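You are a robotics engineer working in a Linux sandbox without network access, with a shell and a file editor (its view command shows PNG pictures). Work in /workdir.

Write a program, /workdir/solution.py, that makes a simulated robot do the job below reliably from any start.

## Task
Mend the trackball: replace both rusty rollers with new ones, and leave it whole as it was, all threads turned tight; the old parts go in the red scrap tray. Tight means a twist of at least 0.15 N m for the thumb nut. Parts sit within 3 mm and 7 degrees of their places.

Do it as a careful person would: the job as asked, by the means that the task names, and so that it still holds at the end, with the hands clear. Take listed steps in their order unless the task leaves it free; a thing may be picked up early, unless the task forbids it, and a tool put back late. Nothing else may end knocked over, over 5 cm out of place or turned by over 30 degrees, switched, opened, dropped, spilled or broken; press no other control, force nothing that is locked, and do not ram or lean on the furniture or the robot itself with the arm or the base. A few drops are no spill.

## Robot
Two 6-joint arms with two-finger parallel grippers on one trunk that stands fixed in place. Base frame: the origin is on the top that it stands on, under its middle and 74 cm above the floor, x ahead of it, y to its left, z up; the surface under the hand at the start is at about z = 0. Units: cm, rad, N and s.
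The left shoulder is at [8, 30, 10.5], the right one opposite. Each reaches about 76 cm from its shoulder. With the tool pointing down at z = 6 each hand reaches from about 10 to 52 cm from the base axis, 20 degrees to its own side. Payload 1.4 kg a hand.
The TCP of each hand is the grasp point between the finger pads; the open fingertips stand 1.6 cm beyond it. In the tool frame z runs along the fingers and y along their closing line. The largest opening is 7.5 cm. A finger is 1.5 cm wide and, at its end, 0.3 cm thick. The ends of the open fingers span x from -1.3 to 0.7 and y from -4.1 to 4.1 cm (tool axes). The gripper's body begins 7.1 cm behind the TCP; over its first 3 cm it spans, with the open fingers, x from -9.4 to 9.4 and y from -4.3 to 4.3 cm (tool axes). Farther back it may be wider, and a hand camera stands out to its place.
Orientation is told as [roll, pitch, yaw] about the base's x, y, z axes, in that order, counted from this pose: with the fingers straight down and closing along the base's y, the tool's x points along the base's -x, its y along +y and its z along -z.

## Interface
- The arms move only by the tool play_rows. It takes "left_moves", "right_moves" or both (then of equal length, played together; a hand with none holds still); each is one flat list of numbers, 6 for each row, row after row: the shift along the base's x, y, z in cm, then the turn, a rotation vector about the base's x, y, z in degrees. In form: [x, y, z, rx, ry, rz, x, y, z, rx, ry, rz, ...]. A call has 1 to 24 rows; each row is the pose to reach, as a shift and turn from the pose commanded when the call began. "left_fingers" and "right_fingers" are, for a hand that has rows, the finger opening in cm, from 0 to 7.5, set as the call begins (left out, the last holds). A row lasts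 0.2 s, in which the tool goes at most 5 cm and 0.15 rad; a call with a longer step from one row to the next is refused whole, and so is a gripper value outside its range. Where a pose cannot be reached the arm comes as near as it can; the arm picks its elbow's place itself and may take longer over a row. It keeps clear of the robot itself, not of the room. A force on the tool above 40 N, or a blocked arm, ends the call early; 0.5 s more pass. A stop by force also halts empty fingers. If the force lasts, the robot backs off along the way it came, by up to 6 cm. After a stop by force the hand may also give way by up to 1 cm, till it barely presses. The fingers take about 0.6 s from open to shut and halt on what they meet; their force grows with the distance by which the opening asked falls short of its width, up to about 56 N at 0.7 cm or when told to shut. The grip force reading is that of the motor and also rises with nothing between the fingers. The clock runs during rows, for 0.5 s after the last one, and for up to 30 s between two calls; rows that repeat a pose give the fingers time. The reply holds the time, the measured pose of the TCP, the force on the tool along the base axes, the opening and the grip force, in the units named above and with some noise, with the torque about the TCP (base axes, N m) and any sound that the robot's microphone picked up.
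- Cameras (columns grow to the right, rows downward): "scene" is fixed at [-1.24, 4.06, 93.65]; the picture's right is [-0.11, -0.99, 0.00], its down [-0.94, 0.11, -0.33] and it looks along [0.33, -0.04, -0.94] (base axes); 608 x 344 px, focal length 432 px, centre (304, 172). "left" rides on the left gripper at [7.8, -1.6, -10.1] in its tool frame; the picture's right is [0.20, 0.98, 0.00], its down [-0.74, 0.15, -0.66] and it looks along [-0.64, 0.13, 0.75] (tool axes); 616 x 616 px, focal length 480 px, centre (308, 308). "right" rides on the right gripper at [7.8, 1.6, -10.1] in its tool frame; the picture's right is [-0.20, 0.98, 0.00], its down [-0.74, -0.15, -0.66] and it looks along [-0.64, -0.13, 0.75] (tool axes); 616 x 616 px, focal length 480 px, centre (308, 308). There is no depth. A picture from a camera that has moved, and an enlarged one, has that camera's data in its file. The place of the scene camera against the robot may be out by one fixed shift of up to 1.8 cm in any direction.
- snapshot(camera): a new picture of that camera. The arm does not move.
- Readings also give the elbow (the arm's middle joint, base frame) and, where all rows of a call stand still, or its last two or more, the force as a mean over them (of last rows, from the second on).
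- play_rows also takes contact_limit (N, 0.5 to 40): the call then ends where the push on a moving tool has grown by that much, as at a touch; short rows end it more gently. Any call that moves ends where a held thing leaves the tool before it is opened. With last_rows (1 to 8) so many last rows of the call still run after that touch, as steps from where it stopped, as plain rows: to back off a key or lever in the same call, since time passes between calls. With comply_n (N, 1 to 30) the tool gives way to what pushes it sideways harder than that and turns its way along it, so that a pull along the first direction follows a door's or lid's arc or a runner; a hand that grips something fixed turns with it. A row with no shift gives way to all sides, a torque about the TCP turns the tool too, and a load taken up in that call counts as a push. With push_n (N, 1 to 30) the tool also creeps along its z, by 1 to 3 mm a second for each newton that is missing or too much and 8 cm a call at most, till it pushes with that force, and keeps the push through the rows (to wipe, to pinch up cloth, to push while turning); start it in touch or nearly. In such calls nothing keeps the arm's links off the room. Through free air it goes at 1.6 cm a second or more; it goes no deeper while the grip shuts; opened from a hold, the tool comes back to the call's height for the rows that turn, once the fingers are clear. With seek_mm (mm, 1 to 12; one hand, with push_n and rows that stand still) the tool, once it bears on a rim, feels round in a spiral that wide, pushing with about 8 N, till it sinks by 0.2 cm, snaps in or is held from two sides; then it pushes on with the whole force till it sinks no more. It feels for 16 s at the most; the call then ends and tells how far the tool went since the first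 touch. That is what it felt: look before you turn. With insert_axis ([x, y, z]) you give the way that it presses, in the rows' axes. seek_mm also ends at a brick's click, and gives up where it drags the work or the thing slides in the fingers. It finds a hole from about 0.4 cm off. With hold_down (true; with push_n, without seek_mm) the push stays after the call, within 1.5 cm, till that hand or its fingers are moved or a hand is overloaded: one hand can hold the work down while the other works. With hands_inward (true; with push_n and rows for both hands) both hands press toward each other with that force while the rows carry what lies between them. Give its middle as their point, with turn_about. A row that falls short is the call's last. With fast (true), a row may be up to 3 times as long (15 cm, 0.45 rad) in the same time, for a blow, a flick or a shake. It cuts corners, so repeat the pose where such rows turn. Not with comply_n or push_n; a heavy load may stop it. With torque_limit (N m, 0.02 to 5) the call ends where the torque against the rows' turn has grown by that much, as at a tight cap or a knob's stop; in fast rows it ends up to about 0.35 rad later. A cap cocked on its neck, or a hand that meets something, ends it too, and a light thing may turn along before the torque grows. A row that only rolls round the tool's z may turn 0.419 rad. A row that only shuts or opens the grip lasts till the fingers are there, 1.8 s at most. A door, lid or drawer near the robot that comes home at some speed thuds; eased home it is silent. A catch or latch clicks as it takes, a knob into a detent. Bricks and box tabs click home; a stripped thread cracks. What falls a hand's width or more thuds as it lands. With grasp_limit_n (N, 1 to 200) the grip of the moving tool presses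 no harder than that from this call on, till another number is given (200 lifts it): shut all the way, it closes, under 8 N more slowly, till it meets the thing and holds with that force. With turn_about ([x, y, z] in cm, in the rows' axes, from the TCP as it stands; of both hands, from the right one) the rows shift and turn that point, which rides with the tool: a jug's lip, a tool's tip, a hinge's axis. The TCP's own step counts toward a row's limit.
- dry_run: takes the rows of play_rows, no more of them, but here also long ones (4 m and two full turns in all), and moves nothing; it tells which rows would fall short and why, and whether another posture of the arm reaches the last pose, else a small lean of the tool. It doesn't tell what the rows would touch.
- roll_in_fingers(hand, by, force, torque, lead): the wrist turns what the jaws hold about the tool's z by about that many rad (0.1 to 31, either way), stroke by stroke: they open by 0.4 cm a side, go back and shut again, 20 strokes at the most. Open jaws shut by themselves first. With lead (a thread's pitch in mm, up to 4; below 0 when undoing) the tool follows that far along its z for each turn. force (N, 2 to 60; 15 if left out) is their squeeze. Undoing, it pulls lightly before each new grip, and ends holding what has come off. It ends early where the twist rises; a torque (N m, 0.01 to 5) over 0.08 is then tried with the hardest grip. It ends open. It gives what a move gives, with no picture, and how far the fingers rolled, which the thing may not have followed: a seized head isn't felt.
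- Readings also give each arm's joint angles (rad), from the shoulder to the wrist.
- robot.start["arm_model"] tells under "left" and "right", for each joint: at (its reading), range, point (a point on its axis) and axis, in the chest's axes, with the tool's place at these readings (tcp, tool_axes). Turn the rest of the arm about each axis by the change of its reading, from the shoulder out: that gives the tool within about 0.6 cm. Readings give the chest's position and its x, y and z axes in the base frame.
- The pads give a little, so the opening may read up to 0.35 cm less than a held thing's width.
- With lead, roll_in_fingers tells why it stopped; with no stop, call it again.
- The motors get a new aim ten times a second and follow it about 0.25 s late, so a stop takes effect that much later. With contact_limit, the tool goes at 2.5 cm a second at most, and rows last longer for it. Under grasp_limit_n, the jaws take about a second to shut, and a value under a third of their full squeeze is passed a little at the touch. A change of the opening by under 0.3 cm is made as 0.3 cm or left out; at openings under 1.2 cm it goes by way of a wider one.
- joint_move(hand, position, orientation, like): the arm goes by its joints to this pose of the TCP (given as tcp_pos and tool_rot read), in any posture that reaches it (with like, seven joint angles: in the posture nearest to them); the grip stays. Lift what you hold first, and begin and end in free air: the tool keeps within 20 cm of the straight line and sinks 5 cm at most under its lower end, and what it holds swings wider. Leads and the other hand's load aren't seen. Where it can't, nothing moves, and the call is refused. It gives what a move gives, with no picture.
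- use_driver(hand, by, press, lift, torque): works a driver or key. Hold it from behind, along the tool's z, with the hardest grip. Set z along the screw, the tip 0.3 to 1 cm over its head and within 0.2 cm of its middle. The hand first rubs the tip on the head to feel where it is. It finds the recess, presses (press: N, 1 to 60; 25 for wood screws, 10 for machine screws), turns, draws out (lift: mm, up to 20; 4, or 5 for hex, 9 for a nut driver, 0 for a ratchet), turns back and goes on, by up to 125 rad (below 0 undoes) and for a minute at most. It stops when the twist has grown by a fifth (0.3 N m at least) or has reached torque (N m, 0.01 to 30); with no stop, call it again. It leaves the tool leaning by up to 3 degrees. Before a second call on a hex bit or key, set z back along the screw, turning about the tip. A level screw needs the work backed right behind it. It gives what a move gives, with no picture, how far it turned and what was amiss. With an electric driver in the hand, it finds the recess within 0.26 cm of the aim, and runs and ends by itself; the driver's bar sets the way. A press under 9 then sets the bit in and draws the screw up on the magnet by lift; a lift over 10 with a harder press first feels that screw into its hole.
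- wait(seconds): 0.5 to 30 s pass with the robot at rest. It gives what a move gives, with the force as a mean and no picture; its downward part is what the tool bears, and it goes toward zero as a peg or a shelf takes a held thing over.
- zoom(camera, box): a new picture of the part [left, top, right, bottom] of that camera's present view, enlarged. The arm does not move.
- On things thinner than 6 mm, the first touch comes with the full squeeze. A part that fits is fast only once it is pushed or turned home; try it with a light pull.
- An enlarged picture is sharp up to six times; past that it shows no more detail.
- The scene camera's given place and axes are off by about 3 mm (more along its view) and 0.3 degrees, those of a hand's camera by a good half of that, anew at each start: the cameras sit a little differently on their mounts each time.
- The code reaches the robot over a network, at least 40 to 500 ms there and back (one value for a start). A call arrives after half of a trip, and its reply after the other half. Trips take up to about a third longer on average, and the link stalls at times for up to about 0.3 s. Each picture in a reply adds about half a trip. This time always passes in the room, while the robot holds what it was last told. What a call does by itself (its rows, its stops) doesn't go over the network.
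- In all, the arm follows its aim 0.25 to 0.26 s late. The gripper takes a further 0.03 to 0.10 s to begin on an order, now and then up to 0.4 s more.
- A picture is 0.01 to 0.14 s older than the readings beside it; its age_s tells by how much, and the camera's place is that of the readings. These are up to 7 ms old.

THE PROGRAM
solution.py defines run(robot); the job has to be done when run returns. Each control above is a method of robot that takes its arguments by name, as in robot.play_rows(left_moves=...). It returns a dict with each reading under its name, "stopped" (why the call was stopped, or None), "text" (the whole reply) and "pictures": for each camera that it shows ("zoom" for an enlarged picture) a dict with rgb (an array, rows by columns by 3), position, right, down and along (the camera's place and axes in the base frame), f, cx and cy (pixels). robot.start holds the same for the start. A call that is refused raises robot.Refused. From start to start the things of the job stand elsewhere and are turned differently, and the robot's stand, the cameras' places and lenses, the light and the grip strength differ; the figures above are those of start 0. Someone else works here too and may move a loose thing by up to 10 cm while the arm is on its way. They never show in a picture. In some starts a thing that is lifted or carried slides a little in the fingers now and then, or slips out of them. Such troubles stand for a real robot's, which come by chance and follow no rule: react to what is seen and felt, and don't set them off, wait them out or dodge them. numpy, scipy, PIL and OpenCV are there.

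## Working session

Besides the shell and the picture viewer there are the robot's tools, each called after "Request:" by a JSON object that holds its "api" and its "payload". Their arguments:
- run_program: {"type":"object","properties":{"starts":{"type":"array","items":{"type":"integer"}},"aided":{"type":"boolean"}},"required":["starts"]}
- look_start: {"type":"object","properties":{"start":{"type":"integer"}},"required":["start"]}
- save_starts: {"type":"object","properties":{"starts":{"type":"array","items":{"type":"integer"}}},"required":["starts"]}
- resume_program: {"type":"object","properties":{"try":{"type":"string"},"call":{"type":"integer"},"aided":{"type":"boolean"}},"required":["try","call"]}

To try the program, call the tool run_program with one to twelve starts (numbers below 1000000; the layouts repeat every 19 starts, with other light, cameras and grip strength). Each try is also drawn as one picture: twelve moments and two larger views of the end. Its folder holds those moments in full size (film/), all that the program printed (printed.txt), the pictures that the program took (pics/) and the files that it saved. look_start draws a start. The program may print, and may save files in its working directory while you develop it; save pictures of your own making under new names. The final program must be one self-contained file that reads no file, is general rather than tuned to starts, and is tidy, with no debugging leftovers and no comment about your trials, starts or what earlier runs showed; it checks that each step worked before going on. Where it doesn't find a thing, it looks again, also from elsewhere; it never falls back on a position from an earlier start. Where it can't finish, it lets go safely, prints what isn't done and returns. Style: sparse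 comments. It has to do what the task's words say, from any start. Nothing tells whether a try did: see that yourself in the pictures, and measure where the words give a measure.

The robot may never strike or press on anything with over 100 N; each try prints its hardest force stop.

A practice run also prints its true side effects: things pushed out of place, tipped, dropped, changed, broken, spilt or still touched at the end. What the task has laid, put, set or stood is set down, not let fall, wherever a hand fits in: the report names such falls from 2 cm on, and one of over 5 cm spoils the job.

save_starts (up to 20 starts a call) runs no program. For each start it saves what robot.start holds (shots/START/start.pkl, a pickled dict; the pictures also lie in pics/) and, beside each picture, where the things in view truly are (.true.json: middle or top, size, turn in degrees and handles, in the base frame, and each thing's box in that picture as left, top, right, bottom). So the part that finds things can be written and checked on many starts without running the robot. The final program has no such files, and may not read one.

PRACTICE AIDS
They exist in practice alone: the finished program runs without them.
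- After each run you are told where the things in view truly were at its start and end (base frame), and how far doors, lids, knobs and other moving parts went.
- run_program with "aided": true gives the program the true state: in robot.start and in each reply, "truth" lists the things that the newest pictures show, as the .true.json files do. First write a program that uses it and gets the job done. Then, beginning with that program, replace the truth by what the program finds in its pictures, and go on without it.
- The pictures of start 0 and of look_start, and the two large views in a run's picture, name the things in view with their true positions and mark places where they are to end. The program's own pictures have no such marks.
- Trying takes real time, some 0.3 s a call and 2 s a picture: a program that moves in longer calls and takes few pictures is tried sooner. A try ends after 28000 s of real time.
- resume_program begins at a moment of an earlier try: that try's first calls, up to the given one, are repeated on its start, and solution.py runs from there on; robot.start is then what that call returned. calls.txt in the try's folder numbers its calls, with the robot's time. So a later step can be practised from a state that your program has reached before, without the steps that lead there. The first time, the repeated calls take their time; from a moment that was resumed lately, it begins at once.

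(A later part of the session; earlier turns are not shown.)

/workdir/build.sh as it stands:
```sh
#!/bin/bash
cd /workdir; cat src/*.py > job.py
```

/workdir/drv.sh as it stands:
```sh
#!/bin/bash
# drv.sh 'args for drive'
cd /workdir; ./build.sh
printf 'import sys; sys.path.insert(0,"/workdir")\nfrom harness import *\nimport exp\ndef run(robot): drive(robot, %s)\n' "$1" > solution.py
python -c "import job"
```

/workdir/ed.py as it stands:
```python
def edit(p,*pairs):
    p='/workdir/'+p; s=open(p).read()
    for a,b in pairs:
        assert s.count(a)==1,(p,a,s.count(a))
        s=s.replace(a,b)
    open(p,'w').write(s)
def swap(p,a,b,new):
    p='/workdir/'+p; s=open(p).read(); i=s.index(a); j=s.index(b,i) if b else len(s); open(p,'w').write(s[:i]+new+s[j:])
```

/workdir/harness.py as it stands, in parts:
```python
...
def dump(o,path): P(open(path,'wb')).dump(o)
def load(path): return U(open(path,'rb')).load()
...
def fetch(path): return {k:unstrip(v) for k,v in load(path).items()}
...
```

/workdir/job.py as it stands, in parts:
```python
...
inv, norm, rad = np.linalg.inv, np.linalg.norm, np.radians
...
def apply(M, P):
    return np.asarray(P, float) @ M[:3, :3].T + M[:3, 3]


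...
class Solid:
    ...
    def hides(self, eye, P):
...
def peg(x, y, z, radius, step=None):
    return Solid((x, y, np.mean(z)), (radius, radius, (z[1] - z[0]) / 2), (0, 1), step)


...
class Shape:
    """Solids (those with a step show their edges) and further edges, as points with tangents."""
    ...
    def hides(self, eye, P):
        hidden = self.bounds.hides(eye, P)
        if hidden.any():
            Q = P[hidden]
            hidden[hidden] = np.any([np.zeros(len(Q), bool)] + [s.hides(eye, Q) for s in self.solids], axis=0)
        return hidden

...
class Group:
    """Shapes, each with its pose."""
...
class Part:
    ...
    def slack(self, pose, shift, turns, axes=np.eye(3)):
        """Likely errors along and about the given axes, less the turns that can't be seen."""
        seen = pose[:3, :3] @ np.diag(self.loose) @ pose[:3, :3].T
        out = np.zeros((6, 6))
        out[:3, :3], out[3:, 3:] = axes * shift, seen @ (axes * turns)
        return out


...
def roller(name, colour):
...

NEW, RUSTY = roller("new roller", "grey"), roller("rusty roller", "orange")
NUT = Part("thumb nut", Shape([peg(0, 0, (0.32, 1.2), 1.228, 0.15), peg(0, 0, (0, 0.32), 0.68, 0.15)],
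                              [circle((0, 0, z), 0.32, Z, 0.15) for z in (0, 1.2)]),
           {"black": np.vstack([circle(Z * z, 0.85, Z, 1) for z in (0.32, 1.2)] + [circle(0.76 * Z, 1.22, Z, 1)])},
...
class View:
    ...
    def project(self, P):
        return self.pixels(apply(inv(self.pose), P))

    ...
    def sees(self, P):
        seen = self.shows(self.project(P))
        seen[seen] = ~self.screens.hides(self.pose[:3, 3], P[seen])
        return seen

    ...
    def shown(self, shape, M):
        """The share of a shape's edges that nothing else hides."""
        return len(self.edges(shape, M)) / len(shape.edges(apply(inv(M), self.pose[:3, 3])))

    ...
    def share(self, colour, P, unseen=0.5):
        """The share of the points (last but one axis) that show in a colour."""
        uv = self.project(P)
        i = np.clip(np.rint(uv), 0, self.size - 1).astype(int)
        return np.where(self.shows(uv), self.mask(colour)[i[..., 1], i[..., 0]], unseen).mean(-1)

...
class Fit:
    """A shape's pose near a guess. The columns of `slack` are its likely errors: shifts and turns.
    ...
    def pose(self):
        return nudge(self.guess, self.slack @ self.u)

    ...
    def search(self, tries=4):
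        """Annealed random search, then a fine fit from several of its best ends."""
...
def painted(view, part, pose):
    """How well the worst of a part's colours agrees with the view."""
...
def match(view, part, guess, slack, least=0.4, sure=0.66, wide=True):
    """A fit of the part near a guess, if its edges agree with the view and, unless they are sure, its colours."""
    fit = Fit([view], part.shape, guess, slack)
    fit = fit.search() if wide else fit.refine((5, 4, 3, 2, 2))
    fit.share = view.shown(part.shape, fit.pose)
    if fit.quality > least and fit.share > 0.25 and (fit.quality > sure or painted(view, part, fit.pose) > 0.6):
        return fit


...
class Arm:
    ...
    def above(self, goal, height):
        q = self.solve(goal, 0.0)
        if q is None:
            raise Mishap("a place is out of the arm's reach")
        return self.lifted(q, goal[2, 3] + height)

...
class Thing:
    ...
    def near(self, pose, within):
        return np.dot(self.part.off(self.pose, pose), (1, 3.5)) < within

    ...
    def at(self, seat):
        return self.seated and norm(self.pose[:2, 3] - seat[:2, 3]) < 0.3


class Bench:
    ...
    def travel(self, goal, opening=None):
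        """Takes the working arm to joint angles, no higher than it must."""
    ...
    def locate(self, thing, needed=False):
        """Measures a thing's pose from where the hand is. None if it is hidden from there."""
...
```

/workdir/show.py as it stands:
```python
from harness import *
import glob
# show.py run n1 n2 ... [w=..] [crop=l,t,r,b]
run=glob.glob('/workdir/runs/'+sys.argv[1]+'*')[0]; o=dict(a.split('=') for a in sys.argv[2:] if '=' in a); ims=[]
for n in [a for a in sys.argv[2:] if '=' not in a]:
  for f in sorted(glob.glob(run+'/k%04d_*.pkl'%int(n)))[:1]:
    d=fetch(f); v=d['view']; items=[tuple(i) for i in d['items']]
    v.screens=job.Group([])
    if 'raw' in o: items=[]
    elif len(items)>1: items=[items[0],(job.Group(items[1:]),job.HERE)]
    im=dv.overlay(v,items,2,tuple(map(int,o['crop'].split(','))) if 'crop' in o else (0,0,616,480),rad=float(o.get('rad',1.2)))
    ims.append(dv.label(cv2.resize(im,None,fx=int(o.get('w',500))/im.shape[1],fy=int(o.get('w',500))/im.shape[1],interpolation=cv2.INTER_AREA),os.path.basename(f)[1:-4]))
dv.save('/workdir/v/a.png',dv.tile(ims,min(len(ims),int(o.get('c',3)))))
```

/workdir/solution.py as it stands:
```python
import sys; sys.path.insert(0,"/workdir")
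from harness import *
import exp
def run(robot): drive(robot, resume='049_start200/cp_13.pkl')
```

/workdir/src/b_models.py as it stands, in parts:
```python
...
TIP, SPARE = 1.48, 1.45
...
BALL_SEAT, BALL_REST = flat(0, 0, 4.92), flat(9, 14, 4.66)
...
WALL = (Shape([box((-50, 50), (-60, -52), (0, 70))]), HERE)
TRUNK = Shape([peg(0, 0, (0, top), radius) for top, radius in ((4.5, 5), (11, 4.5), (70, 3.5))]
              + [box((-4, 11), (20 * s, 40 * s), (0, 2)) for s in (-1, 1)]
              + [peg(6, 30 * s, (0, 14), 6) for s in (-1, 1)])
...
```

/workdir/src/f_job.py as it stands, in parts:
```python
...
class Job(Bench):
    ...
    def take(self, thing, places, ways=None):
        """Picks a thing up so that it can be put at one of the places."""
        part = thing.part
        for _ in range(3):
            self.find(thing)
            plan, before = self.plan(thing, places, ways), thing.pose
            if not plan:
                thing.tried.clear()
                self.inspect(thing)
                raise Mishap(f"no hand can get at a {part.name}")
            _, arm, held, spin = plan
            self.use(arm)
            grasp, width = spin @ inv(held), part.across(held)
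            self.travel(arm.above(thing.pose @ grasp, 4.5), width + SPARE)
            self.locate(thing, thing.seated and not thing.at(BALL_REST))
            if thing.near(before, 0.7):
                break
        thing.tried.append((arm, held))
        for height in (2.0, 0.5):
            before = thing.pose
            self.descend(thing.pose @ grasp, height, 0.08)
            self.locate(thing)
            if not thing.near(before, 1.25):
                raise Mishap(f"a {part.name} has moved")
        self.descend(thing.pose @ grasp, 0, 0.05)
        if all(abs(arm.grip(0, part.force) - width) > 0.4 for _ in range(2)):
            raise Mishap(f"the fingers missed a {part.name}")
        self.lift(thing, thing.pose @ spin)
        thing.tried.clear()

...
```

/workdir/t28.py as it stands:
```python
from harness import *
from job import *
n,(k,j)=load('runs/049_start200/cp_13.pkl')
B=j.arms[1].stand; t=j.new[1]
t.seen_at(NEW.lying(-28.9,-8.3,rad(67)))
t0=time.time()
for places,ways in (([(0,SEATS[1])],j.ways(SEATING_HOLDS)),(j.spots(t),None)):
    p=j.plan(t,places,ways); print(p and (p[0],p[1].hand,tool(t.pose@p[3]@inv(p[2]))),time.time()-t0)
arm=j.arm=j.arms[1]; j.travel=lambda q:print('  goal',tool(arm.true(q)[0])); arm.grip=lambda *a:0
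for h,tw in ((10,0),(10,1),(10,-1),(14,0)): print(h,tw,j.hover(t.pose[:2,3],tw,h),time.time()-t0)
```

```bash
cd /workdir && cp runs/047_start200/solution.py solution.py; grep -v "None [0-9.]*s$" runs/050_start200/trace.txt | sed -n 1,75p | cut -c1-180; grep -n "spot new roller ('\|locate new" runs/050_start200/trace.txt | sed -n 14,50p | cut -c1-170
```

```text
#13 CHECKPOINT 13 t=0
#13 STEP 13 fitting the new rollers
#14   travel right (-14.88 -4.04 12.72 y66 l4) 728.8s
#15   peer (array([-13.8,  -1.5]), 0) case 0.70/563[0.02 0.15 -0.12 -0.1 0.3 -0.2] ar 0.69/130[-0.01 0.01 0.01 -0.0 0.0 -0.0]
#16   travel right (-15.13 -4.14 12.91 y140 l3) 7.9s
#17   peer (array([-13.8,  -1.5]), 1.3) case 0.67/107[-0.07 -0.07 -0.11 -0.2 0.2 -0.0] ar 0.77/48[-0.01 -0.05 0.07 0.0 -0.0 -0.1]
#18   travel right (-14.98 -4.18 12.76 y-9 l4) 9.0s
#19   peer (array([-13.8,  -1.5]), -1.3) case 0.72/679[-0.06 0.06 0.01 0.1 -0.0 0.2] ar 0.65/293[-0.03 -0.04 -0.05 0.1 -0.1 0.1]
#20   travel right (-11.49 -40.39 14.61 y2 l1) 7.5s
#29   scene shift [1.01 0.47 -0.10 0.0 -0.1 0.0] origin in base [36.31  7.75  0.  ] by scene [35.14  7.22  0.03] 5.7s
#29   spot new roller ('0.52/0.74', '(0.24 -7.25 2.56 y0)') 2.5s
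#29   spot new roller ('0.59/0.79', '(2.83 -4.80 3.16 y-92)') 2.4s
#29   spot new roller ('0.50/0.74', '(0.18 -7.29 2.44 y-1)') 2.4s
#29   spot new roller ('0.57/1.00', '(-28.70 -8.41 1.15 y63)') 1.5s
#30   travel right (-24.03 -11.78 9.54 y87 l3) 29.5s
#31   locate new roller 0.65/0.89 [-0.22 0.04 -0.14 -0.1 0.4 2.9] (-28.93 -8.35 0.97 y66)  case - ar 0.83/70[-0.02 -0.01 -0.05 -0.0 0.1 -0.1]
#32   travel right (-28.83 -8.46 6.21 y65 l13) 5.3s
#33   locate new roller None None (-28.93 -8.35 0.97 y66)  case - ar -
#33 MISHAP Mishap: a new roller is not where it was
#33 RECOVER {'keep': True}
#34    grip (4.03,) (-28.78 -8.52 6.11 y65 l13) F[-0.5, -1.9, 0.3] T[-0.08, 0.01, 0.01] w4.05 g0
#36   travel right (-24.22 -11.51 12.94 y87 l4) 3.6s
#37    grip (7.5,) (-24.21 -11.52 12.90 y87 l4) F[0.0, -1.6, -1.1] T[0.0, 0.0, 0.01] w7.50 g0
#38   peer (array([-28.93,  -8.35]), 0) case 0.71/137[-0.01 0.04 0.02 0.0 0.0 0.1] ar 0.77/112[-0.11 -0.03 0.08 0.0 0.0 -0.1]
#38   spot new roller ('0.66/1.00', '(-28.97 -8.34 1.03 y66)') 2.6s
#39   travel right (-24.14 -11.50 10.11 y87 l4) 5.2s
#40   locate new roller 0.68/0.96 [-0.01 -0.02 -0.02 -0.2 0.1 0.1] (-28.98 -8.35 0.99 y66)  case 0.66/47[-0.03 0.02 -0.03 -0.0 0.0 0.1] ar 0.81/83[-0.09 -0.06 0.04 -0.0 -0.0 0.1]
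#41   travel right (-28.79 -8.55 6.26 y65 l12) 5.5s
#42   locate new roller 0.66/1.00 [-0.11 0.02 0.07 0.1 -0.0 0.2] (-29.09 -8.32 1.00 y66)  case - ar -
#43    settle z3.87 [-0.03 -0.03 0.04] -> [-0.03 -0.03 0.04 0.2 0.2 0.0] n0 F[0.8, -0.2, 1.2] T[-0.04, -0.01, 0.02] w2.83 g0
#44   locate new roller None None (-29.09 -8.32 1.00 y66)  case - ar -
#44 MISHAP Mishap: a new roller is not where it was
#44 RECOVER {'keep': True}
#45    grip (4.03,) (-28.85 -8.59 3.75 y65 l12) F[-1.0, -0.8, 0.8] T[-0.06, -0.04, 0.02] w4.05 g0
#47   travel right (-24.33 -11.59 12.88 y87 l4) 4.5s
#48    grip (7.5,) (-24.28 -11.61 12.87 y87 l4) F[-1.4, -0.4, -1.2] T[0.01, -0.02, -0.03] w7.50 g0
#49   peer (array([-29.09,  -8.32]), 0) case 0.68/147[0.04 -0.01 0.01 -0.0 -0.0 0.1] ar 0.78/110[-0.04 0.01 0.02 0.0 0.0 -0.1]
#49   spot new roller ('0.65/1.00', '(-28.97 -8.37 1.07 y66)') 3.1s
#49   peer (array([-29.09,  -8.32]), 1.3) None
#50   travel right (-29.52 -17.31 12.91 y13 l5) 7.5s
#51   peer (array([-29.09,  -8.32]), -1.3) case - ar 0.73/464[-0.05 0.07 0.06 -0.0 -0.1 0.2]
#51   spot new roller ('0.75/0.56', '(-1.24 -8.43 2.43 y9)') 2.9s
#52   travel right (-3.52 -10.68 10.18 y45 l4) 7.2s
#53   locate new roller None None (-1.24 -8.43 2.43 y9)  case 0.72/673[0.07 0.15 0.13 0.3 -0.2 -0.0] ar 0.64/222[0.03 0.02 -0.04 0.0 -0.1 0.1]
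#53 MISHAP Mishap: a new roller is not where it was
#53 RECOVER {'keep': False}
#55   travel right (-3.37 -10.42 13.10 y45 l4) 1.7s
#56   peer (array([-1.24, -8.43]), 0) case 0.71/774[0.09 -0.02 0.08 0.1 -0.1 -0.2] ar 0.63/227[0.03 0.01 -0.03 0.0 -0.0 0.1]
#57   travel right (-3.38 -10.57 12.80 y119 l3) 7.1s
#58   peer (array([-1.24, -8.43]), 1.3) case 0.71/776[0.04 -0.02 0.02 0.1 -0.0 -0.2] ar 0.61/193[0.01 0.01 -0.02 0.0 0.0 0.0]
#59   travel right (-3.49 -10.30 12.93 y-29 l4) 9.8s
#60   peer (array([-1.24, -8.43]), -1.3) case 0.67/573[0.03 0.06 0.09 0.2 -0.2 0.2] ar 0.64/313[0.01 -0.00 -0.01 -0.0 -0.0 0.1]
#61   travel right (-11.26 -40.60 14.89 y2 l1) 7.5s
#70   scene shift [1.45 0.64 -0.28 0.1 -0.0 -0.3] origin in base [36.64  7.76 -0.23] by scene [35.14  7.23  0.03] 5.4s
#70   spot new roller ('0.53/0.73', '(0.23 -7.23 2.53 y0)') 2.5s
#70   spot new roller ('0.57/0.73', '(0.29 -7.25 2.51 y-0)') 2.2s
#70   spot new roller ('0.59/1.00', '(-28.70 -8.42 1.21 y62)') 1.4s
#70   spot new roller ('0.58/1.00', '(-28.69 -8.42 1.18 y63)') 1.8s
#71   travel left (-2.50 1.77 12.94 y-36 l4) 29.3s
#72   peer (array([0., 0.]), 0) case 0.73/1052[0.08 0.15 0.03 0.0 -0.0 0.2] ar 0.68/100[0.01 0.00 -0.01 -0.0 0.0 -0.0]
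#73   travel left (-2.00 -5.36 10.11 y-44 l4) 5.8s
#74   locate new roller None None (0.29 -7.25 2.51 y-0)  case 0.71/734[-0.03 -0.03 -0.10 0.0 0.1 0.0] ar 0.63/136[0.01 -0.01 -0.01 0.1 0.0 0.0]
#74 MISHAP Mishap: a new roller is not where it was
#74 RECOVER {'keep': True}
#76   travel left (-1.77 -5.27 13.00 y-44 l6) 1.7s
#77   peer (array([ 0.29, -7.25]), 0) case 0.72/775[-0.15 -0.16 -0.08 -0.0 0.1 -0.2] ar 0.65/204[-0.00 -0.01 -0.01 0.1 0.0 -0.0]
#78   travel left (-1.73 -5.06 13.07 y30 l4) 7.2s
#79   peer (array([ 0.29, -7.25]), 1.3) case 0.74/977[0.01 -0.04 0.03 -0.1 -0.1 -0.1] ar 0.62/118[-0.00 0.00 -0.01 0.0 -0.0 -0.0]
#80   travel left (-1.77 -5.13 12.72 y-118 l4) 9.0s
#81   peer (array([ 0.29, -7.25]), -1.3) case 0.74/427[0.07 0.09 -0.06 0.2 0.0 0.2] ar 0.69/404[0.00 0.01 -0.01 -0.1 0.0 0.0]
#82   travel left (-11.50 32.10 15.01 y-1 l1) 8.5s
#91   scene shift [0.88 0.70 -0.11 -0.1 -0.1 0.1] origin in base [36.15  7.87 -0.04] by scene [35.15  7.23  0.03] 5.7s
#91   spot new roller ('0.51/0.68', '(0.28 -7.23 2.51 y1)') 2.7s
#91   spot new roller ('0.54/0.74', '(0.24 -7.27 2.51 y0)') 2.6s
#91   spot new roller ('0.61/1.00', '(-28.97 -8.29 1.07 y67)') 1.6s
67:#70   spot new roller ('0.53/0.73', '(0.23 -7.23 2.53 y0)') 2.5s
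70:#70   spot new roller ('0.57/0.73', '(0.29 -7.25 2.51 y-0)') 2.2s
73:#70   spot new roller ('0.59/1.00', '(-28.70 -8.42 1.21 y62)') 1.4s
74:#70   spot new roller ('0.58/1.00', '(-28.69 -8.42 1.18 y63)') 1.8s
81:#74   locate new roller None None (0.29 -7.25 2.51 y-0)  case 0.71/734[-0.03 -0.03 -0.10 0.0 0.1 0.0] ar 0.63/136[0.01 -0.01 -0.01 0.1 0.0 0.0]
95:#91   spot new roller ('0.51/0.68', '(0.28 -7.23 2.51 y1)') 2.7s
98:#91   spot new roller ('0.54/0.74', '(0.24 -7.27 2.51 y0)') 2.6s
101:#91   spot new roller ('0.61/1.00', '(-28.97 -8.29 1.07 y67)') 1.6s
102:#91   spot new roller ('0.58/1.00', '(-28.68 -8.42 1.07 y64)') 1.6s
123:#105   spot new roller ('0.52/0.48', '(-2.05 32.01 3.25 y-77)') 2.0s
139:#117   spot new roller ('0.54/0.44', '(15.82 14.13 2.95 y-25)') 2.5s
142:#119   spot new roller ('0.56/0.47', '(-4.69 -6.13 2.39 y111)') 2.4s
145:#121   locate new roller None None (-4.69 -6.13 2.39 y111)  case 0.71/699[-0.10 -0.08 -0.06 -0.0 0.1 -0.2] ar 0.71/215[-0.00 -0.01 -0.02 0.1 -0.0 -0.0]
159:#138   spot new roller ('0.51/0.72', '(0.29 -7.24 2.48 y-0)') 2.8s
162:#138   spot new roller ('0.55/0.67', '(0.33 -7.28 2.35 y-0)') 2.2s
165:#138   spot new roller ('0.55/1.00', '(-28.72 -8.42 1.16 y63)') 1.4s
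166:#138   spot new roller ('0.60/1.00', '(-28.94 -8.30 0.97 y67)') 1.7s
174:#143   spot new roller ('0.56/0.55', '(9.00 -20.87 2.84 y2)') 2.5s
176:#145   locate new roller 0.68/0.81 [-0.00 0.07 -0.10 0.2 -1.6 0.9] (9.03 -20.79 2.69 y3)  case - ar -
178:#147   locate new roller 0.69/0.69 [0.07 -0.15 -0.00 -0.0 -0.2 -0.2] (9.10 -20.94 2.68 y3)  case - ar -
180:#151   locate new roller 0.71/0.71 [-0.08 0.19 -0.00 0.0 -0.1 0.1] (9.03 -20.76 2.68 y3)  case - ar -
182:#153   locate new roller 0.72/0.79 [-0.02 0.11 0.05 0.0 -0.1 0.3] (9.01 -20.64 2.71 y3)  case - ar -
195:#197   locate new roller 0.72/1.00 [0.06 0.02 -0.02 0.0 0.2 0.1] (0.00 3.35 3.60 y0) seated case 0.72/240[-0.02 -0.00 -0.01 -0.0 -0.0 0.0]
```

```bash
cd /workdir && python show.py 050 33 44 53 145 w=600 c=2 raw=1 && cat > t30.py <<'EOF'
from harness import *
from job import *
for f in ('k0033_locate','k0044_locate','k0145_locate','k0042_locate'):
    d=fetch('runs/050_start200/%s.pkl'%f); v=d['view']; M=d['items'][0][1]
    turns=np.array([0.2,0.2,0.3])/3
    fit=Fit([v],NEW.shape,M,NEW.slack(M,(0.35,0.35,0.25),turns)).search()
    out={}
    for part in (NEW,RUSTY):
      for colour,P in part.paints.items():
        P=apply(fit.pose,P[~part.shape.hides(apply(inv(fit.pose),v.pose[:3,3]),P)]); P=P[v.sees(P)]
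        out[colour]=(len(P),round(float(v.share(colour,P)),2) if len(P) else None)
        if colour=='grey':
            i=np.rint(v.project(P)).astype(int); print(v.rgb[i[:,1],i[:,0]][::3].tolist())
    print(f,'q %.2f'%fit.quality,'share %.2f'%v.shown(NEW.shape,fit.pose),out)
EOF
python t30.py
```

```text
[[161, 168, 178], [43, 70, 69], [55, 79, 81], [181, 185, 196], [49, 75, 76], [47, 80, 81], [191, 195, 206], [37, 69, 68], [56, 94, 95], [194, 199, 209], [40, 69, 69], [70, 104, 107]]
k0033_locate q 0.65 share 1.00 {'black': (16, 1.0), 'grey': (36, 0.58), 'orange': (36, 0.0)}
[[81, 85, 89], [29, 59, 56], [49, 84, 86], [86, 90, 94], [35, 63, 63], [45, 87, 88], [102, 106, 112], [36, 71, 71], [55, 100, 101], [109, 115, 120], [36, 71, 72], [65, 106, 108]]
k0044_locate q 0.65 share 1.00 {'black': (16, 1.0), 'grey': (36, 0.56), 'orange': (36, 0.0)}
[[88, 48, 23], [65, 28, 21], [93, 48, 22], [66, 23, 7], [106, 47, 35], [87, 46, 22], [104, 46, 32], [85, 45, 20], [92, 48, 26]]
k0145_locate q 0.68 share 0.78 {'black': (16, 1.0), 'grey': (26, 0.0), 'orange': (26, 0.81)}
[[158, 163, 174], [43, 68, 68], [52, 79, 81], [174, 179, 188], [53, 75, 75], [39, 75, 76], [185, 189, 198], [43, 69, 68], [46, 84, 86], [177, 181, 191], [55, 77, 77], [47, 87, 89]]
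k0042_locate q 0.66 share 1.00 {'black': (16, 1.0), 'grey': (36, 0.61), 'orange': (36, 0.0)}
```

View /workdir/v/a.png

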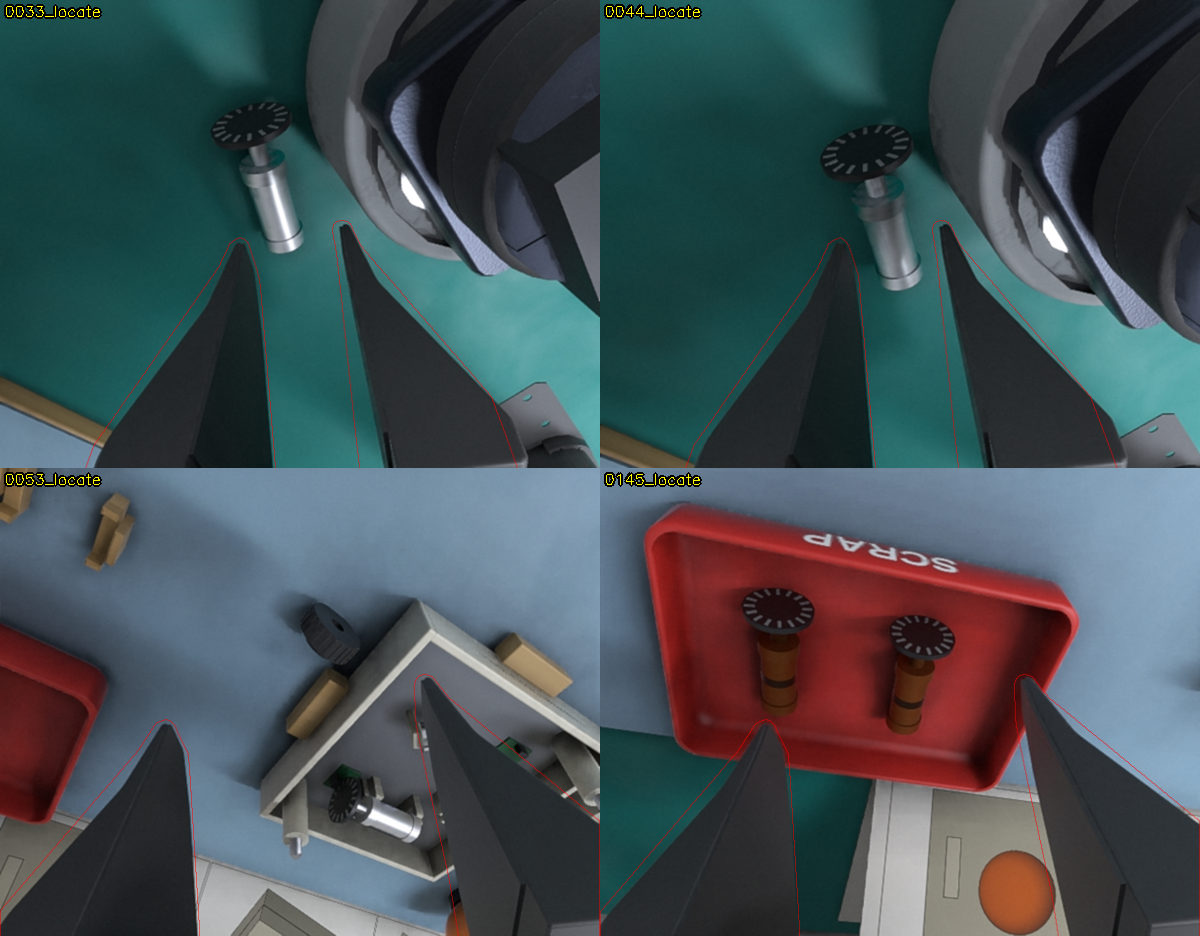

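```bash
cd /workdir && cat > t31.py <<'EOF'
from harness import *
from job import *
import glob
out=[]
for run in sorted(glob.glob('runs/04[45]_start*')+glob.glob('runs/03[345]_start*')):
    for l in open(run+'/trace.txt'):
        w=l.split()
        if len(w)>4 and w[1] in('locate','load') and w[3]=='roller':
            f='%s/k%04d_%s.pkl'%(run,int(w[0][1:]),w[1])
            if not os.path.exists(f): continue
            d=fetch(f); v=d['view']; M=d['items'][0][1]
            if w[1]=='load': v.screens=Group([])
            part,other=(NEW,RUSTY) if w[2]=='new' else (RUSTY,NEW)
            q=float(w[4].split('/')[0]) if '/' in w[4] else -1
            out.append((f,w[1],w[2],q,painted(v,part,M),painted(v,other,M),M[2,3]))
pickle.dump(out,open('v/paint.pkl','wb'))
EOF
time python t31.py; python - <<'EOF'
import pickle,numpy as np
np.set_printoptions(precision=2,suppress=True,linewidth=170)
o=pickle.load(open('/workdir/v/paint.pkl','rb'))
for kind in ('new','rusty'):
  for how in ('locate','load'):
    A=np.array([x[3:] for x in o if x[2]==kind and x[1]==how and x[3]>0])
    print(kind,how,len(A),'q',np.percentile(A[:,0],[0,1,5,50]),'p',np.percentile(A[:,1],[0,1,5,50]),'p-rival',np.percentile(A[:,1]-A[:,2],[0,0.3,1,5,50]))
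A=np.array([x[3:] for x in o if x[2]=='new' and x[1]=='locate' and x[3]>0 and x[6]<1.5]); print('table',len(A),np.percentile(A[:,0],[0,5,25,50]),np.percentile(A[:,1],[0,5,25,50]))
for x in sorted([x for x in o if x[3]>0],key=lambda x:x[4]-x[5])[:8]: print(x[0],x[2],np.array(x[3:]))
print([ (x[0][5:],np.round(x[4:],2).tolist()) for x in o if x[3]<0][:20])
EOF
```

```text
new locate 606 q [0.55 0.6  0.63 0.71] p [0.53 0.62 0.69 1.  ] p-rival [0.53 0.6  0.62 0.69 1.  ]
new load 584 q [0.53 0.6  0.63 0.73] p [0.33 0.52 0.67 0.91] p-rival [0.33 0.42 0.52 0.67 0.91]
rusty locate 552 q [0.62 0.64 0.65 0.71] p [0.19 0.6  0.66 0.75] p-rival [0.19 0.21 0.29 0.37 0.68]
rusty load 223 q [0.6  0.63 0.67 0.74] p [0.9  0.92 1.   1.  ] p-rival [0.9  0.92 0.92 1.   1.  ]
table 41 [0.59 0.62 0.7  0.73] [0.6  0.61 0.66 0.69]
runs/044_start116/k0658_locate.pkl rusty [0.74 0.19 0.   2.5 ]
runs/045_start124/k0294_locate.pkl rusty [0.73 0.6  0.4  3.6 ]
runs/033_start78/k0261_locate.pkl rusty [0.71 0.61 0.39 3.6 ]
runs/034_start91/k0263_locate.pkl rusty [0.74 0.61 0.39 3.63]
runs/034_start91/k0267_locate.pkl rusty [0.75 0.61 0.36 3.64]
runs/033_start78/k0256_locate.pkl rusty [0.71 0.64 0.36 3.56]
runs/034_start93/k0274_locate.pkl rusty [0.66 0.65 0.35 3.56]
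runs/045_start119/k0249_locate.pkl rusty [0.69 0.64 0.33 3.49]
[('033_start78/k0278_load.pkl', [0.0, 0.5, 9.17]), ('035_start105/k0323_load.pkl', [0.0, 0.0, 6.5]), ('044_start108/k0309_locate.pkl', [0.0, 0.0, 2.29]), ('044_start113/k0042_locate.pkl', [0.56, 0.0, 6.45]), ('044_start113/k0073_locate.pkl', [0.67, 0.0, 4.0]), ('044_start113/k0082_locate.pkl', [0.15, 0.15, 2.29]), ('044_start113/k0104_locate.pkl', [0.0, 0.0, 3.01]), ('044_start113/k0135_locate.pkl', [0.72, 0.0, 4.1]), ('044_start113/k0162_locate.pkl', [0.56, 0.0, 6.49])]
real	1m12.564s
user	1m2.391s
sys	0m2.112s
```

```bash
cd /workdir && grep -n "!!" runs/050_start200/trace.txt runs/049_start200/trace.txt | cut -c1-420; grep -n -B4 -A3 "^#1132 MISHAP" runs/050_start200/trace.txt | cut -c1-200; cat > e1.py <<'EOF'
from ed import edit
edit('src/c_view.py',
('''    """A fit of the part near a guess, if its edges agree with the view and, unless they are sure, its colours."""
''','''    """A fit of the part near a guess, if its edges agree with the view and, the less sure they are, its colours."""
'''),
("""    if fit.quality > least and fit.share > 0.25 and (fit.quality > sure or painted(view, part, fit.pose) > 0.6):
        return fit
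""",
"""    colour = painted(view, part, fit.pose)
    if part in LOOKALIKE and painted(view, LOOKALIKE[part], fit.pose) > colour + 0.2:
        return None
    wanted = np.interp(fit.quality, (sure - 0.1, sure), (0.6, 0.4), right=0)
    return fit if fit.quality > least and fit.share > 0.25 and colour >= wanted else None
"""))
edit('src/b_models.py',
("""NEW, RUSTY = roller("new roller", "grey"), roller("rusty roller", "orange")
""","""NEW, RUSTY = roller("new roller", "grey"), roller("rusty roller", "orange")
LOOKALIKE = {NEW: RUSTY, RUSTY: NEW}
"""))
EOF
python e1.py && ./build.sh && python - <<'EOF'
from harness import *
from job import *
for f in ('k0033_locate','k0044_locate','k0145_locate','k0042_locate','k0053_locate'):
    d=fetch('runs/050_start200/%s.pkl'%f); v=d['view']; M=d['items'][0][1]
    fit=match(v,NEW,M,NEW.slack(M,(0.35,0.35,0.25),np.array([0.2,0.2,0.3])/3)); print(f,fit and round(fit.quality,2))
EOF
```

```text
runs/050_start200/trace.txt:283:#367 !! play_rows stopped in row 7 (left hand): the torque grew by the amount asked; the commanded pose is now the measured one stopped in row 7 (left hand): the torque grew by the amount asked; the commanded pose is now the measured one
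runs/050_start200/trace.txt:355:#529 !! play_rows stopped in row 10 (left hand): the torque grew by the amount asked; the commanded pose is now the measured one stopped in row 10 (left hand): the torque grew by the amount asked; the commanded pose is now the measured one
runs/050_start200/trace.txt:1123:#1132 !! play_rows None right hand out of reach, approached as far as the arm can: row 14 (row 14: the arm would meet the robot's body; short by 0.6 cm and 0.0 rad)
runs/050_start200/trace.txt:1130:#1138 !! play_rows None right hand out of reach, approached as far as the arm can: row 12 (row 12: the arm would meet the robot's body; short by 0.3 cm and 0.0 rad)
1120-#1129   travel left (-11.72 32.56 15.07 y0 l1) 7.5s
1121-#1130   travel right (-24.37 -11.85 10.00 y88 l4) 5.2s
1122-#1131   locate rusty roller 0.69/0.95 [0.23 0.04 0.15 -0.5 0.1 -0.7] (-28.93 -8.77 0.98 y67)  case - ar 0.79/86[-0.00 -0.06 -0.07 -0.2 0.0 -0.1]
1123-#1132 !! play_rows None right hand out of reach, approached as far as the arm can: row 14 (row 14: the arm would meet the robot's body; short by 0.6 cm and 0.0 rad)
1124:#1132 MISHAP Mishap: the arm was stopped on its way
1125-#1132 RECOVER {'keep': True}
1126-#1133    grip (4.01,) (-28.87 -8.92 10.07 y66 l11) F[0.7, -0.6, 0.8] T[-0.09, -0.05, 0.04] w4.03 g0
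1127-#1135   travel right (-24.18 -11.97 9.34 y88 l3) 3.2s
k0033_locate 0.65
k0044_locate 0.65
k0145_locate None
k0042_locate 0.66
k0053_locate None
```

```bash
cd /workdir && cat > e1.py <<'EOF'
from ed import edit
edit('src/b_models.py',
("""TRUNK = Shape([peg(0, 0, (0, top), radius) for top, radius in ((4.5, 5), (11, 4.5), (70, 3.5))]
""","""TRUNK = Shape([peg(0, 0, (0, 4.5), 5), peg(0, 0, (0, 70), 4.5)]
"""))
edit('src/f_job.py',
("""            self.travel(arm.above(thing.pose @ grasp, 4.5), width + SPARE)
            self.locate(thing, thing.seated and not thing.at(BALL_REST))
            if thing.near(before, 0.7):
                break
        thing.tried.append((arm, held))
""","""            thing.tried.append((arm, held))
            self.travel(arm.above(thing.pose @ grasp, 4.5), width + SPARE)
            self.locate(thing, thing.seated and not thing.at(BALL_REST))
            if thing.near(before, 0.7):
                break
            thing.tried.pop()
"""))
EOF
python e1.py && ./drv.sh "resume='049_start200/cp_13.pkl',until=14" && python t28.py
```

```text
(np.float64(4.6620749535824), 'right', '(-28.86 -8.65 1.82 y66 l12)') 0.23050475120544434
(np.float64(4.053518207204291), 'right', '(-28.86 -8.65 1.82 y66 l12)') 0.8034298419952393
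  goal (-24.13 -14.48 10.00 y88 l4)
10 0 True 0.8670189380645752
10 1 False 0.9416329860687256
  goal (-24.13 -14.48 10.00 y31 l4)
10 -1 True 1.0073254108428955
  goal (-24.13 -14.48 14.00 y88 l4)
14 0 True 1.0683379173278809
```

Request:
{"api": "resume_program", "payload": {"try": "049_start200", "call": 425}}

```text
start 200: the program ran to its end; ended at 864 s after 89 calls; force stops 0; side effects: none; picture: runs/051_start200/film.png
truly, at the start (base frame, cm): new roller middle [22.5, 6.1, 2.3], turned -23.0 degrees; new roller middle [16.0, -12.2, 1.1], turned -127.0 degrees; ball middle [36.3, 7.6, 4.9], turned -90.0 degrees; trackball cover middle [36.3, 7.6, 5.7], turned -90.0 degrees; thumb nut middle [31.3, 12.6, 6.9], turned -90.0 degrees; thumb nut middle [41.3, 2.6, 6.9], turned -90.0 degrees; red scrap tray top [44.8, -15.4, 1.8], turned 90.0 degrees; scrap tray middle [44.8, -15.4, 2.7], turned -90.0 degrees; trackball base middle [36.3, 7.6, 4.2], turned -90.0 degrees; trackball project board middle [36.3, 7.6, 1.6], turned -90.0 degrees; monitor plug middle [35.1, 55.3, 0.6], turned -90.0 degrees; trackball leaflet middle [61.3, 7.6, 13.3], turned -90.0 degrees; monitor plug middle [35.1, 59.5, 0.6], turned -90.0 degrees; patch lead middle [25.5, 57.5, 0.3]; phono plug middle [34.8, 62.3, 0.6], turned -90.0 degrees; phono plug middle [34.8, 66.5, 0.6], turned -90.0 degrees
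truly, at the end (base frame, cm): new roller middle [35.5, 10.9, 3.6], turned -180.0 degrees; new roller middle [39.6, 6.9, 3.6], turned -90.0 degrees; ball middle [45.3, 21.6, 4.7], turned -60.0 degrees; trackball cover middle [34.2, 23.6, 3.1], turned -90.0 degrees; thumb nut middle [24.3, 13.5, 2.0], turned 144.0 degrees; thumb nut middle [32.8, -1.2, 2.5], turned -96.0 degrees; rusty roller middle [44.7, -18.7, 2.9], turned -179.0 degrees; rusty roller middle [44.7, -13.2, 2.8], turned -177.0 degrees; red scrap tray top [44.8, -15.4, 1.8], turned 90.0 degrees; trackball base middle [36.3, 7.6, 4.2], turned -90.0 degrees; trackball project board middle [36.3, 7.6, 1.6], turned -90.0 degrees; patch lead middle [25.5, 57.5, 0.3]; monitor plug middle [35.1, 55.3, 0.6], turned -90.0 degrees; trackball leaflet middle [61.3, 7.6, 13.3], turned -90.0 degrees; monitor plug middle [35.1, 59.5, 0.6], turned -90.0 degrees; scrap tray middle [44.8, -15.4, 2.7], turned -90.0 degrees
#34 Mishap: the hand was stopped on its way down
#39 Mishap: the hand was stopped on its way down
end step 14 calls 101 sim 863 wall 174 cpu 52
```

```bash
cd /workdir && cp runs/047_start200/solution.py solution.py; grep -v "None [0-9.]*s$" runs/051_start200/trace.txt | sed -n 12,50p | cut -c1-230
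```

```text
#29   spot new roller ('0.57/0.77', '(2.93 -4.78 2.88 y-91)') 3.1s
#29   spot new roller ('0.53/0.70', '(0.25 -7.23 2.48 y1)') 2.9s
#29   spot new roller ('0.57/1.00', '(-28.70 -8.41 1.17 y64)') 1.9s
#30   travel right (-23.97 -11.74 9.54 y87 l3) 33.9s
#31   locate new roller 0.64/0.88 [-0.21 0.05 -0.17 -0.3 0.4 2.7] (-28.91 -8.35 0.97 y66)  case - ar 0.82/71[-0.02 0.00 -0.04 -0.0 0.1 -0.1]
#32   travel right (-28.66 -8.56 6.18 y65 l12) 3.7s
#33   locate new roller 0.65/1.00 [-0.18 0.06 0.06 0.3 -0.1 0.2] (-29.09 -8.28 1.00 y67)  case - ar -
#34 !! play_rows None right hand out of reach, approached as far as the arm can: row 4 (row 4: the arm would meet the robot's body; short by 0.8 cm and 0.0 rad)
#34 MISHAP Mishap: the hand was stopped on its way down
#34 RECOVER {'keep': True}
#35    grip (4.03,) (-28.80 -8.49 4.49 y65 l12) F[0.8, -0.4, 1.6] T[-0.05, -0.02, 0.04] w4.05 g0
#37   travel right (-29.09 -8.67 6.23 y65 l13) 2.1s
#38   locate new roller 0.66/1.00 [-0.01 -0.02 0.05 0.1 -0.0 0.1] (-29.10 -8.29 1.01 y67)  case - ar -
#39 !! play_rows None right hand out of reach, approached as far as the arm can: row 1 (row 1: the arm would meet the robot's body; short by 1.0 cm and 0.017 rad)
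#39 MISHAP Mishap: the hand was stopped on its way down
#39 RECOVER {'keep': True}
#40    grip (3.9400000000000004,) (-29.18 -8.67 6.08 y65 l13) F[1.2, 2.5, 0.7] T[-0.04, 0.02, 0.06] w3.93 g0
#42   travel right (-29.15 -8.66 6.37 y65 l13) 2.4s
#43   locate new roller 0.68/1.00 [0.06 0.03 0.02 0.1 -0.1 -0.1] (-29.03 -8.25 1.00 y67)  case - ar -
#45    settle z3.84 [0.12 -0.03 -0.04] -> [0.07 0.02 0.05 -0.0 0.1 0.0] n1 F[1.1, 3.3, 0.7] T[-0.08, 0.05, 0.03] w2.74 g0
#46   locate new roller 0.66/1.00 [0.04 0.00 -0.00 -0.0 0.0 -0.1] (-28.99 -8.24 0.99 y66)  case - ar -
#50    settle z2.33 [0.10 -0.03 0.06] -> [0.07 -0.03 0.03 -0.1 -0.1 -0.4] n3 F[-2.3, -1.3, 0.0] T[0.01, -0.09, -0.08] w2.74 g0
#51   locate new roller 0.67/1.00 [0.04 -0.01 0.04 -0.0 -0.0 -0.2] (-28.95 -8.24 1.01 y66)  case - ar -
#62    settle z1.85 [0.14 -0.11 -0.24] -> [0.06 -0.11 -0.21 -0.2 -0.0 0.3] n10 F[-0.9, 0.8, 3.8] T[-0.07, 0.05, 0.04] w2.74 g0
#63    grip (0, 30) (-28.97 -8.51 2.09 y65 l13) F[-1.6, -1.4, -0.4] T[-0.02, 0.0, -0.03] w1.29 g22
#66   load new roller None [0.04 0.16 0.00 -0.0 -0.2 -0.1] (-29.08 -8.14 3.30 y66) w1.29 case - ar -
#68   travel right (-0.53 3.15 7.18 y-0 l13) 8.2s
#69   load new roller None [0.01 0.00 -0.00 0.0 0.1 0.0] (-0.24 3.20 5.90 y0) w1.29 case 0.60/645[-0.04 -0.05 -0.05 0.0 0.1 0.3] ar 0.72/73[-0.00 0.00 -0.00 -0.0 0.1 0.0]
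#74    settle z5.63 [0.22 0.14 0.29] -> [-0.01 -0.05 0.05 -0.1 0.4 -0.0] n4 F[1.1, 1.7, -1.4] T[-0.04, -0.02, -0.04] w1.29 g28
#75   load new roller None [-0.01 0.00 0.01 -0.0 -0.1 -0.0] (0.04 3.36 4.41 y0) w1.29 case 0.61/562[0.01 -0.04 -0.09 -0.1 0.1 0.0] ar 0.66/60[-0.00 0.00 -0.01 -0.0 0.0 0.0]
#85    settle z5.14 [0.03 0.06 0.29] -> [0.09 -0.03 0.04 0.1 0.1 -0.0] n9 F[3.8, 2.2, 1.6] T[-0.03, 0.05, 0.01] w1.27 g28
#86   load new roller None [-0.00 0.00 -0.00 0.0 0.3 0.1] (-0.01 3.33 4.04 y-0) w1.27 case 0.61/532[0.07 -0.07 0.03 0.0 0.0 -0.1] ar 0.69/56[-0.00 0.00 -0.00 -0.0 0.0 0.0]
#96    settle z4.83 [0.16 0.03 0.11] -> [0.02 0.06 0.14 0.1 0.0 -0.0] n9 F[-0.2, 0.0, -1.7] T[0.01, -0.05, -0.02] w1.29 g27
#97   load new roller None [-0.01 -0.00 -0.02 -0.0 -0.1 -0.0] (-0.04 3.29 3.60 y0) w1.29 case 0.61/502[-0.03 -0.01 -0.06 -0.0 0.1 0.0] ar 0.67/55[-0.00 0.00 -0.00 -0.0 0.0 0.0]
#99    grip (2.74,) (-0.60 3.10 4.41 y-0 l13) F[-1.1, -1.2, -0.5] T[0.0, -0.03, 0.0] w2.79 g0
#101   locate new roller 0.75/1.00 [-0.03 -0.07 -0.01 0.0 -0.1 0.0] (0.00 3.35 3.60 y0) seated case 0.75/233[0.01 0.03 -0.00 0.0 -0.0 -0.1]
#101 CHECKPOINT 14 t=863
```

```bash
cd /workdir && ./drv.sh "" && awk 'length>120' job.py; rm -rf old/src_052 && cp -r src old/src_052; du -sh runs; df -h /workdir | tail -1
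```

```text
15G	runs
/dev/vda        252G   17G   65G  21% /
```

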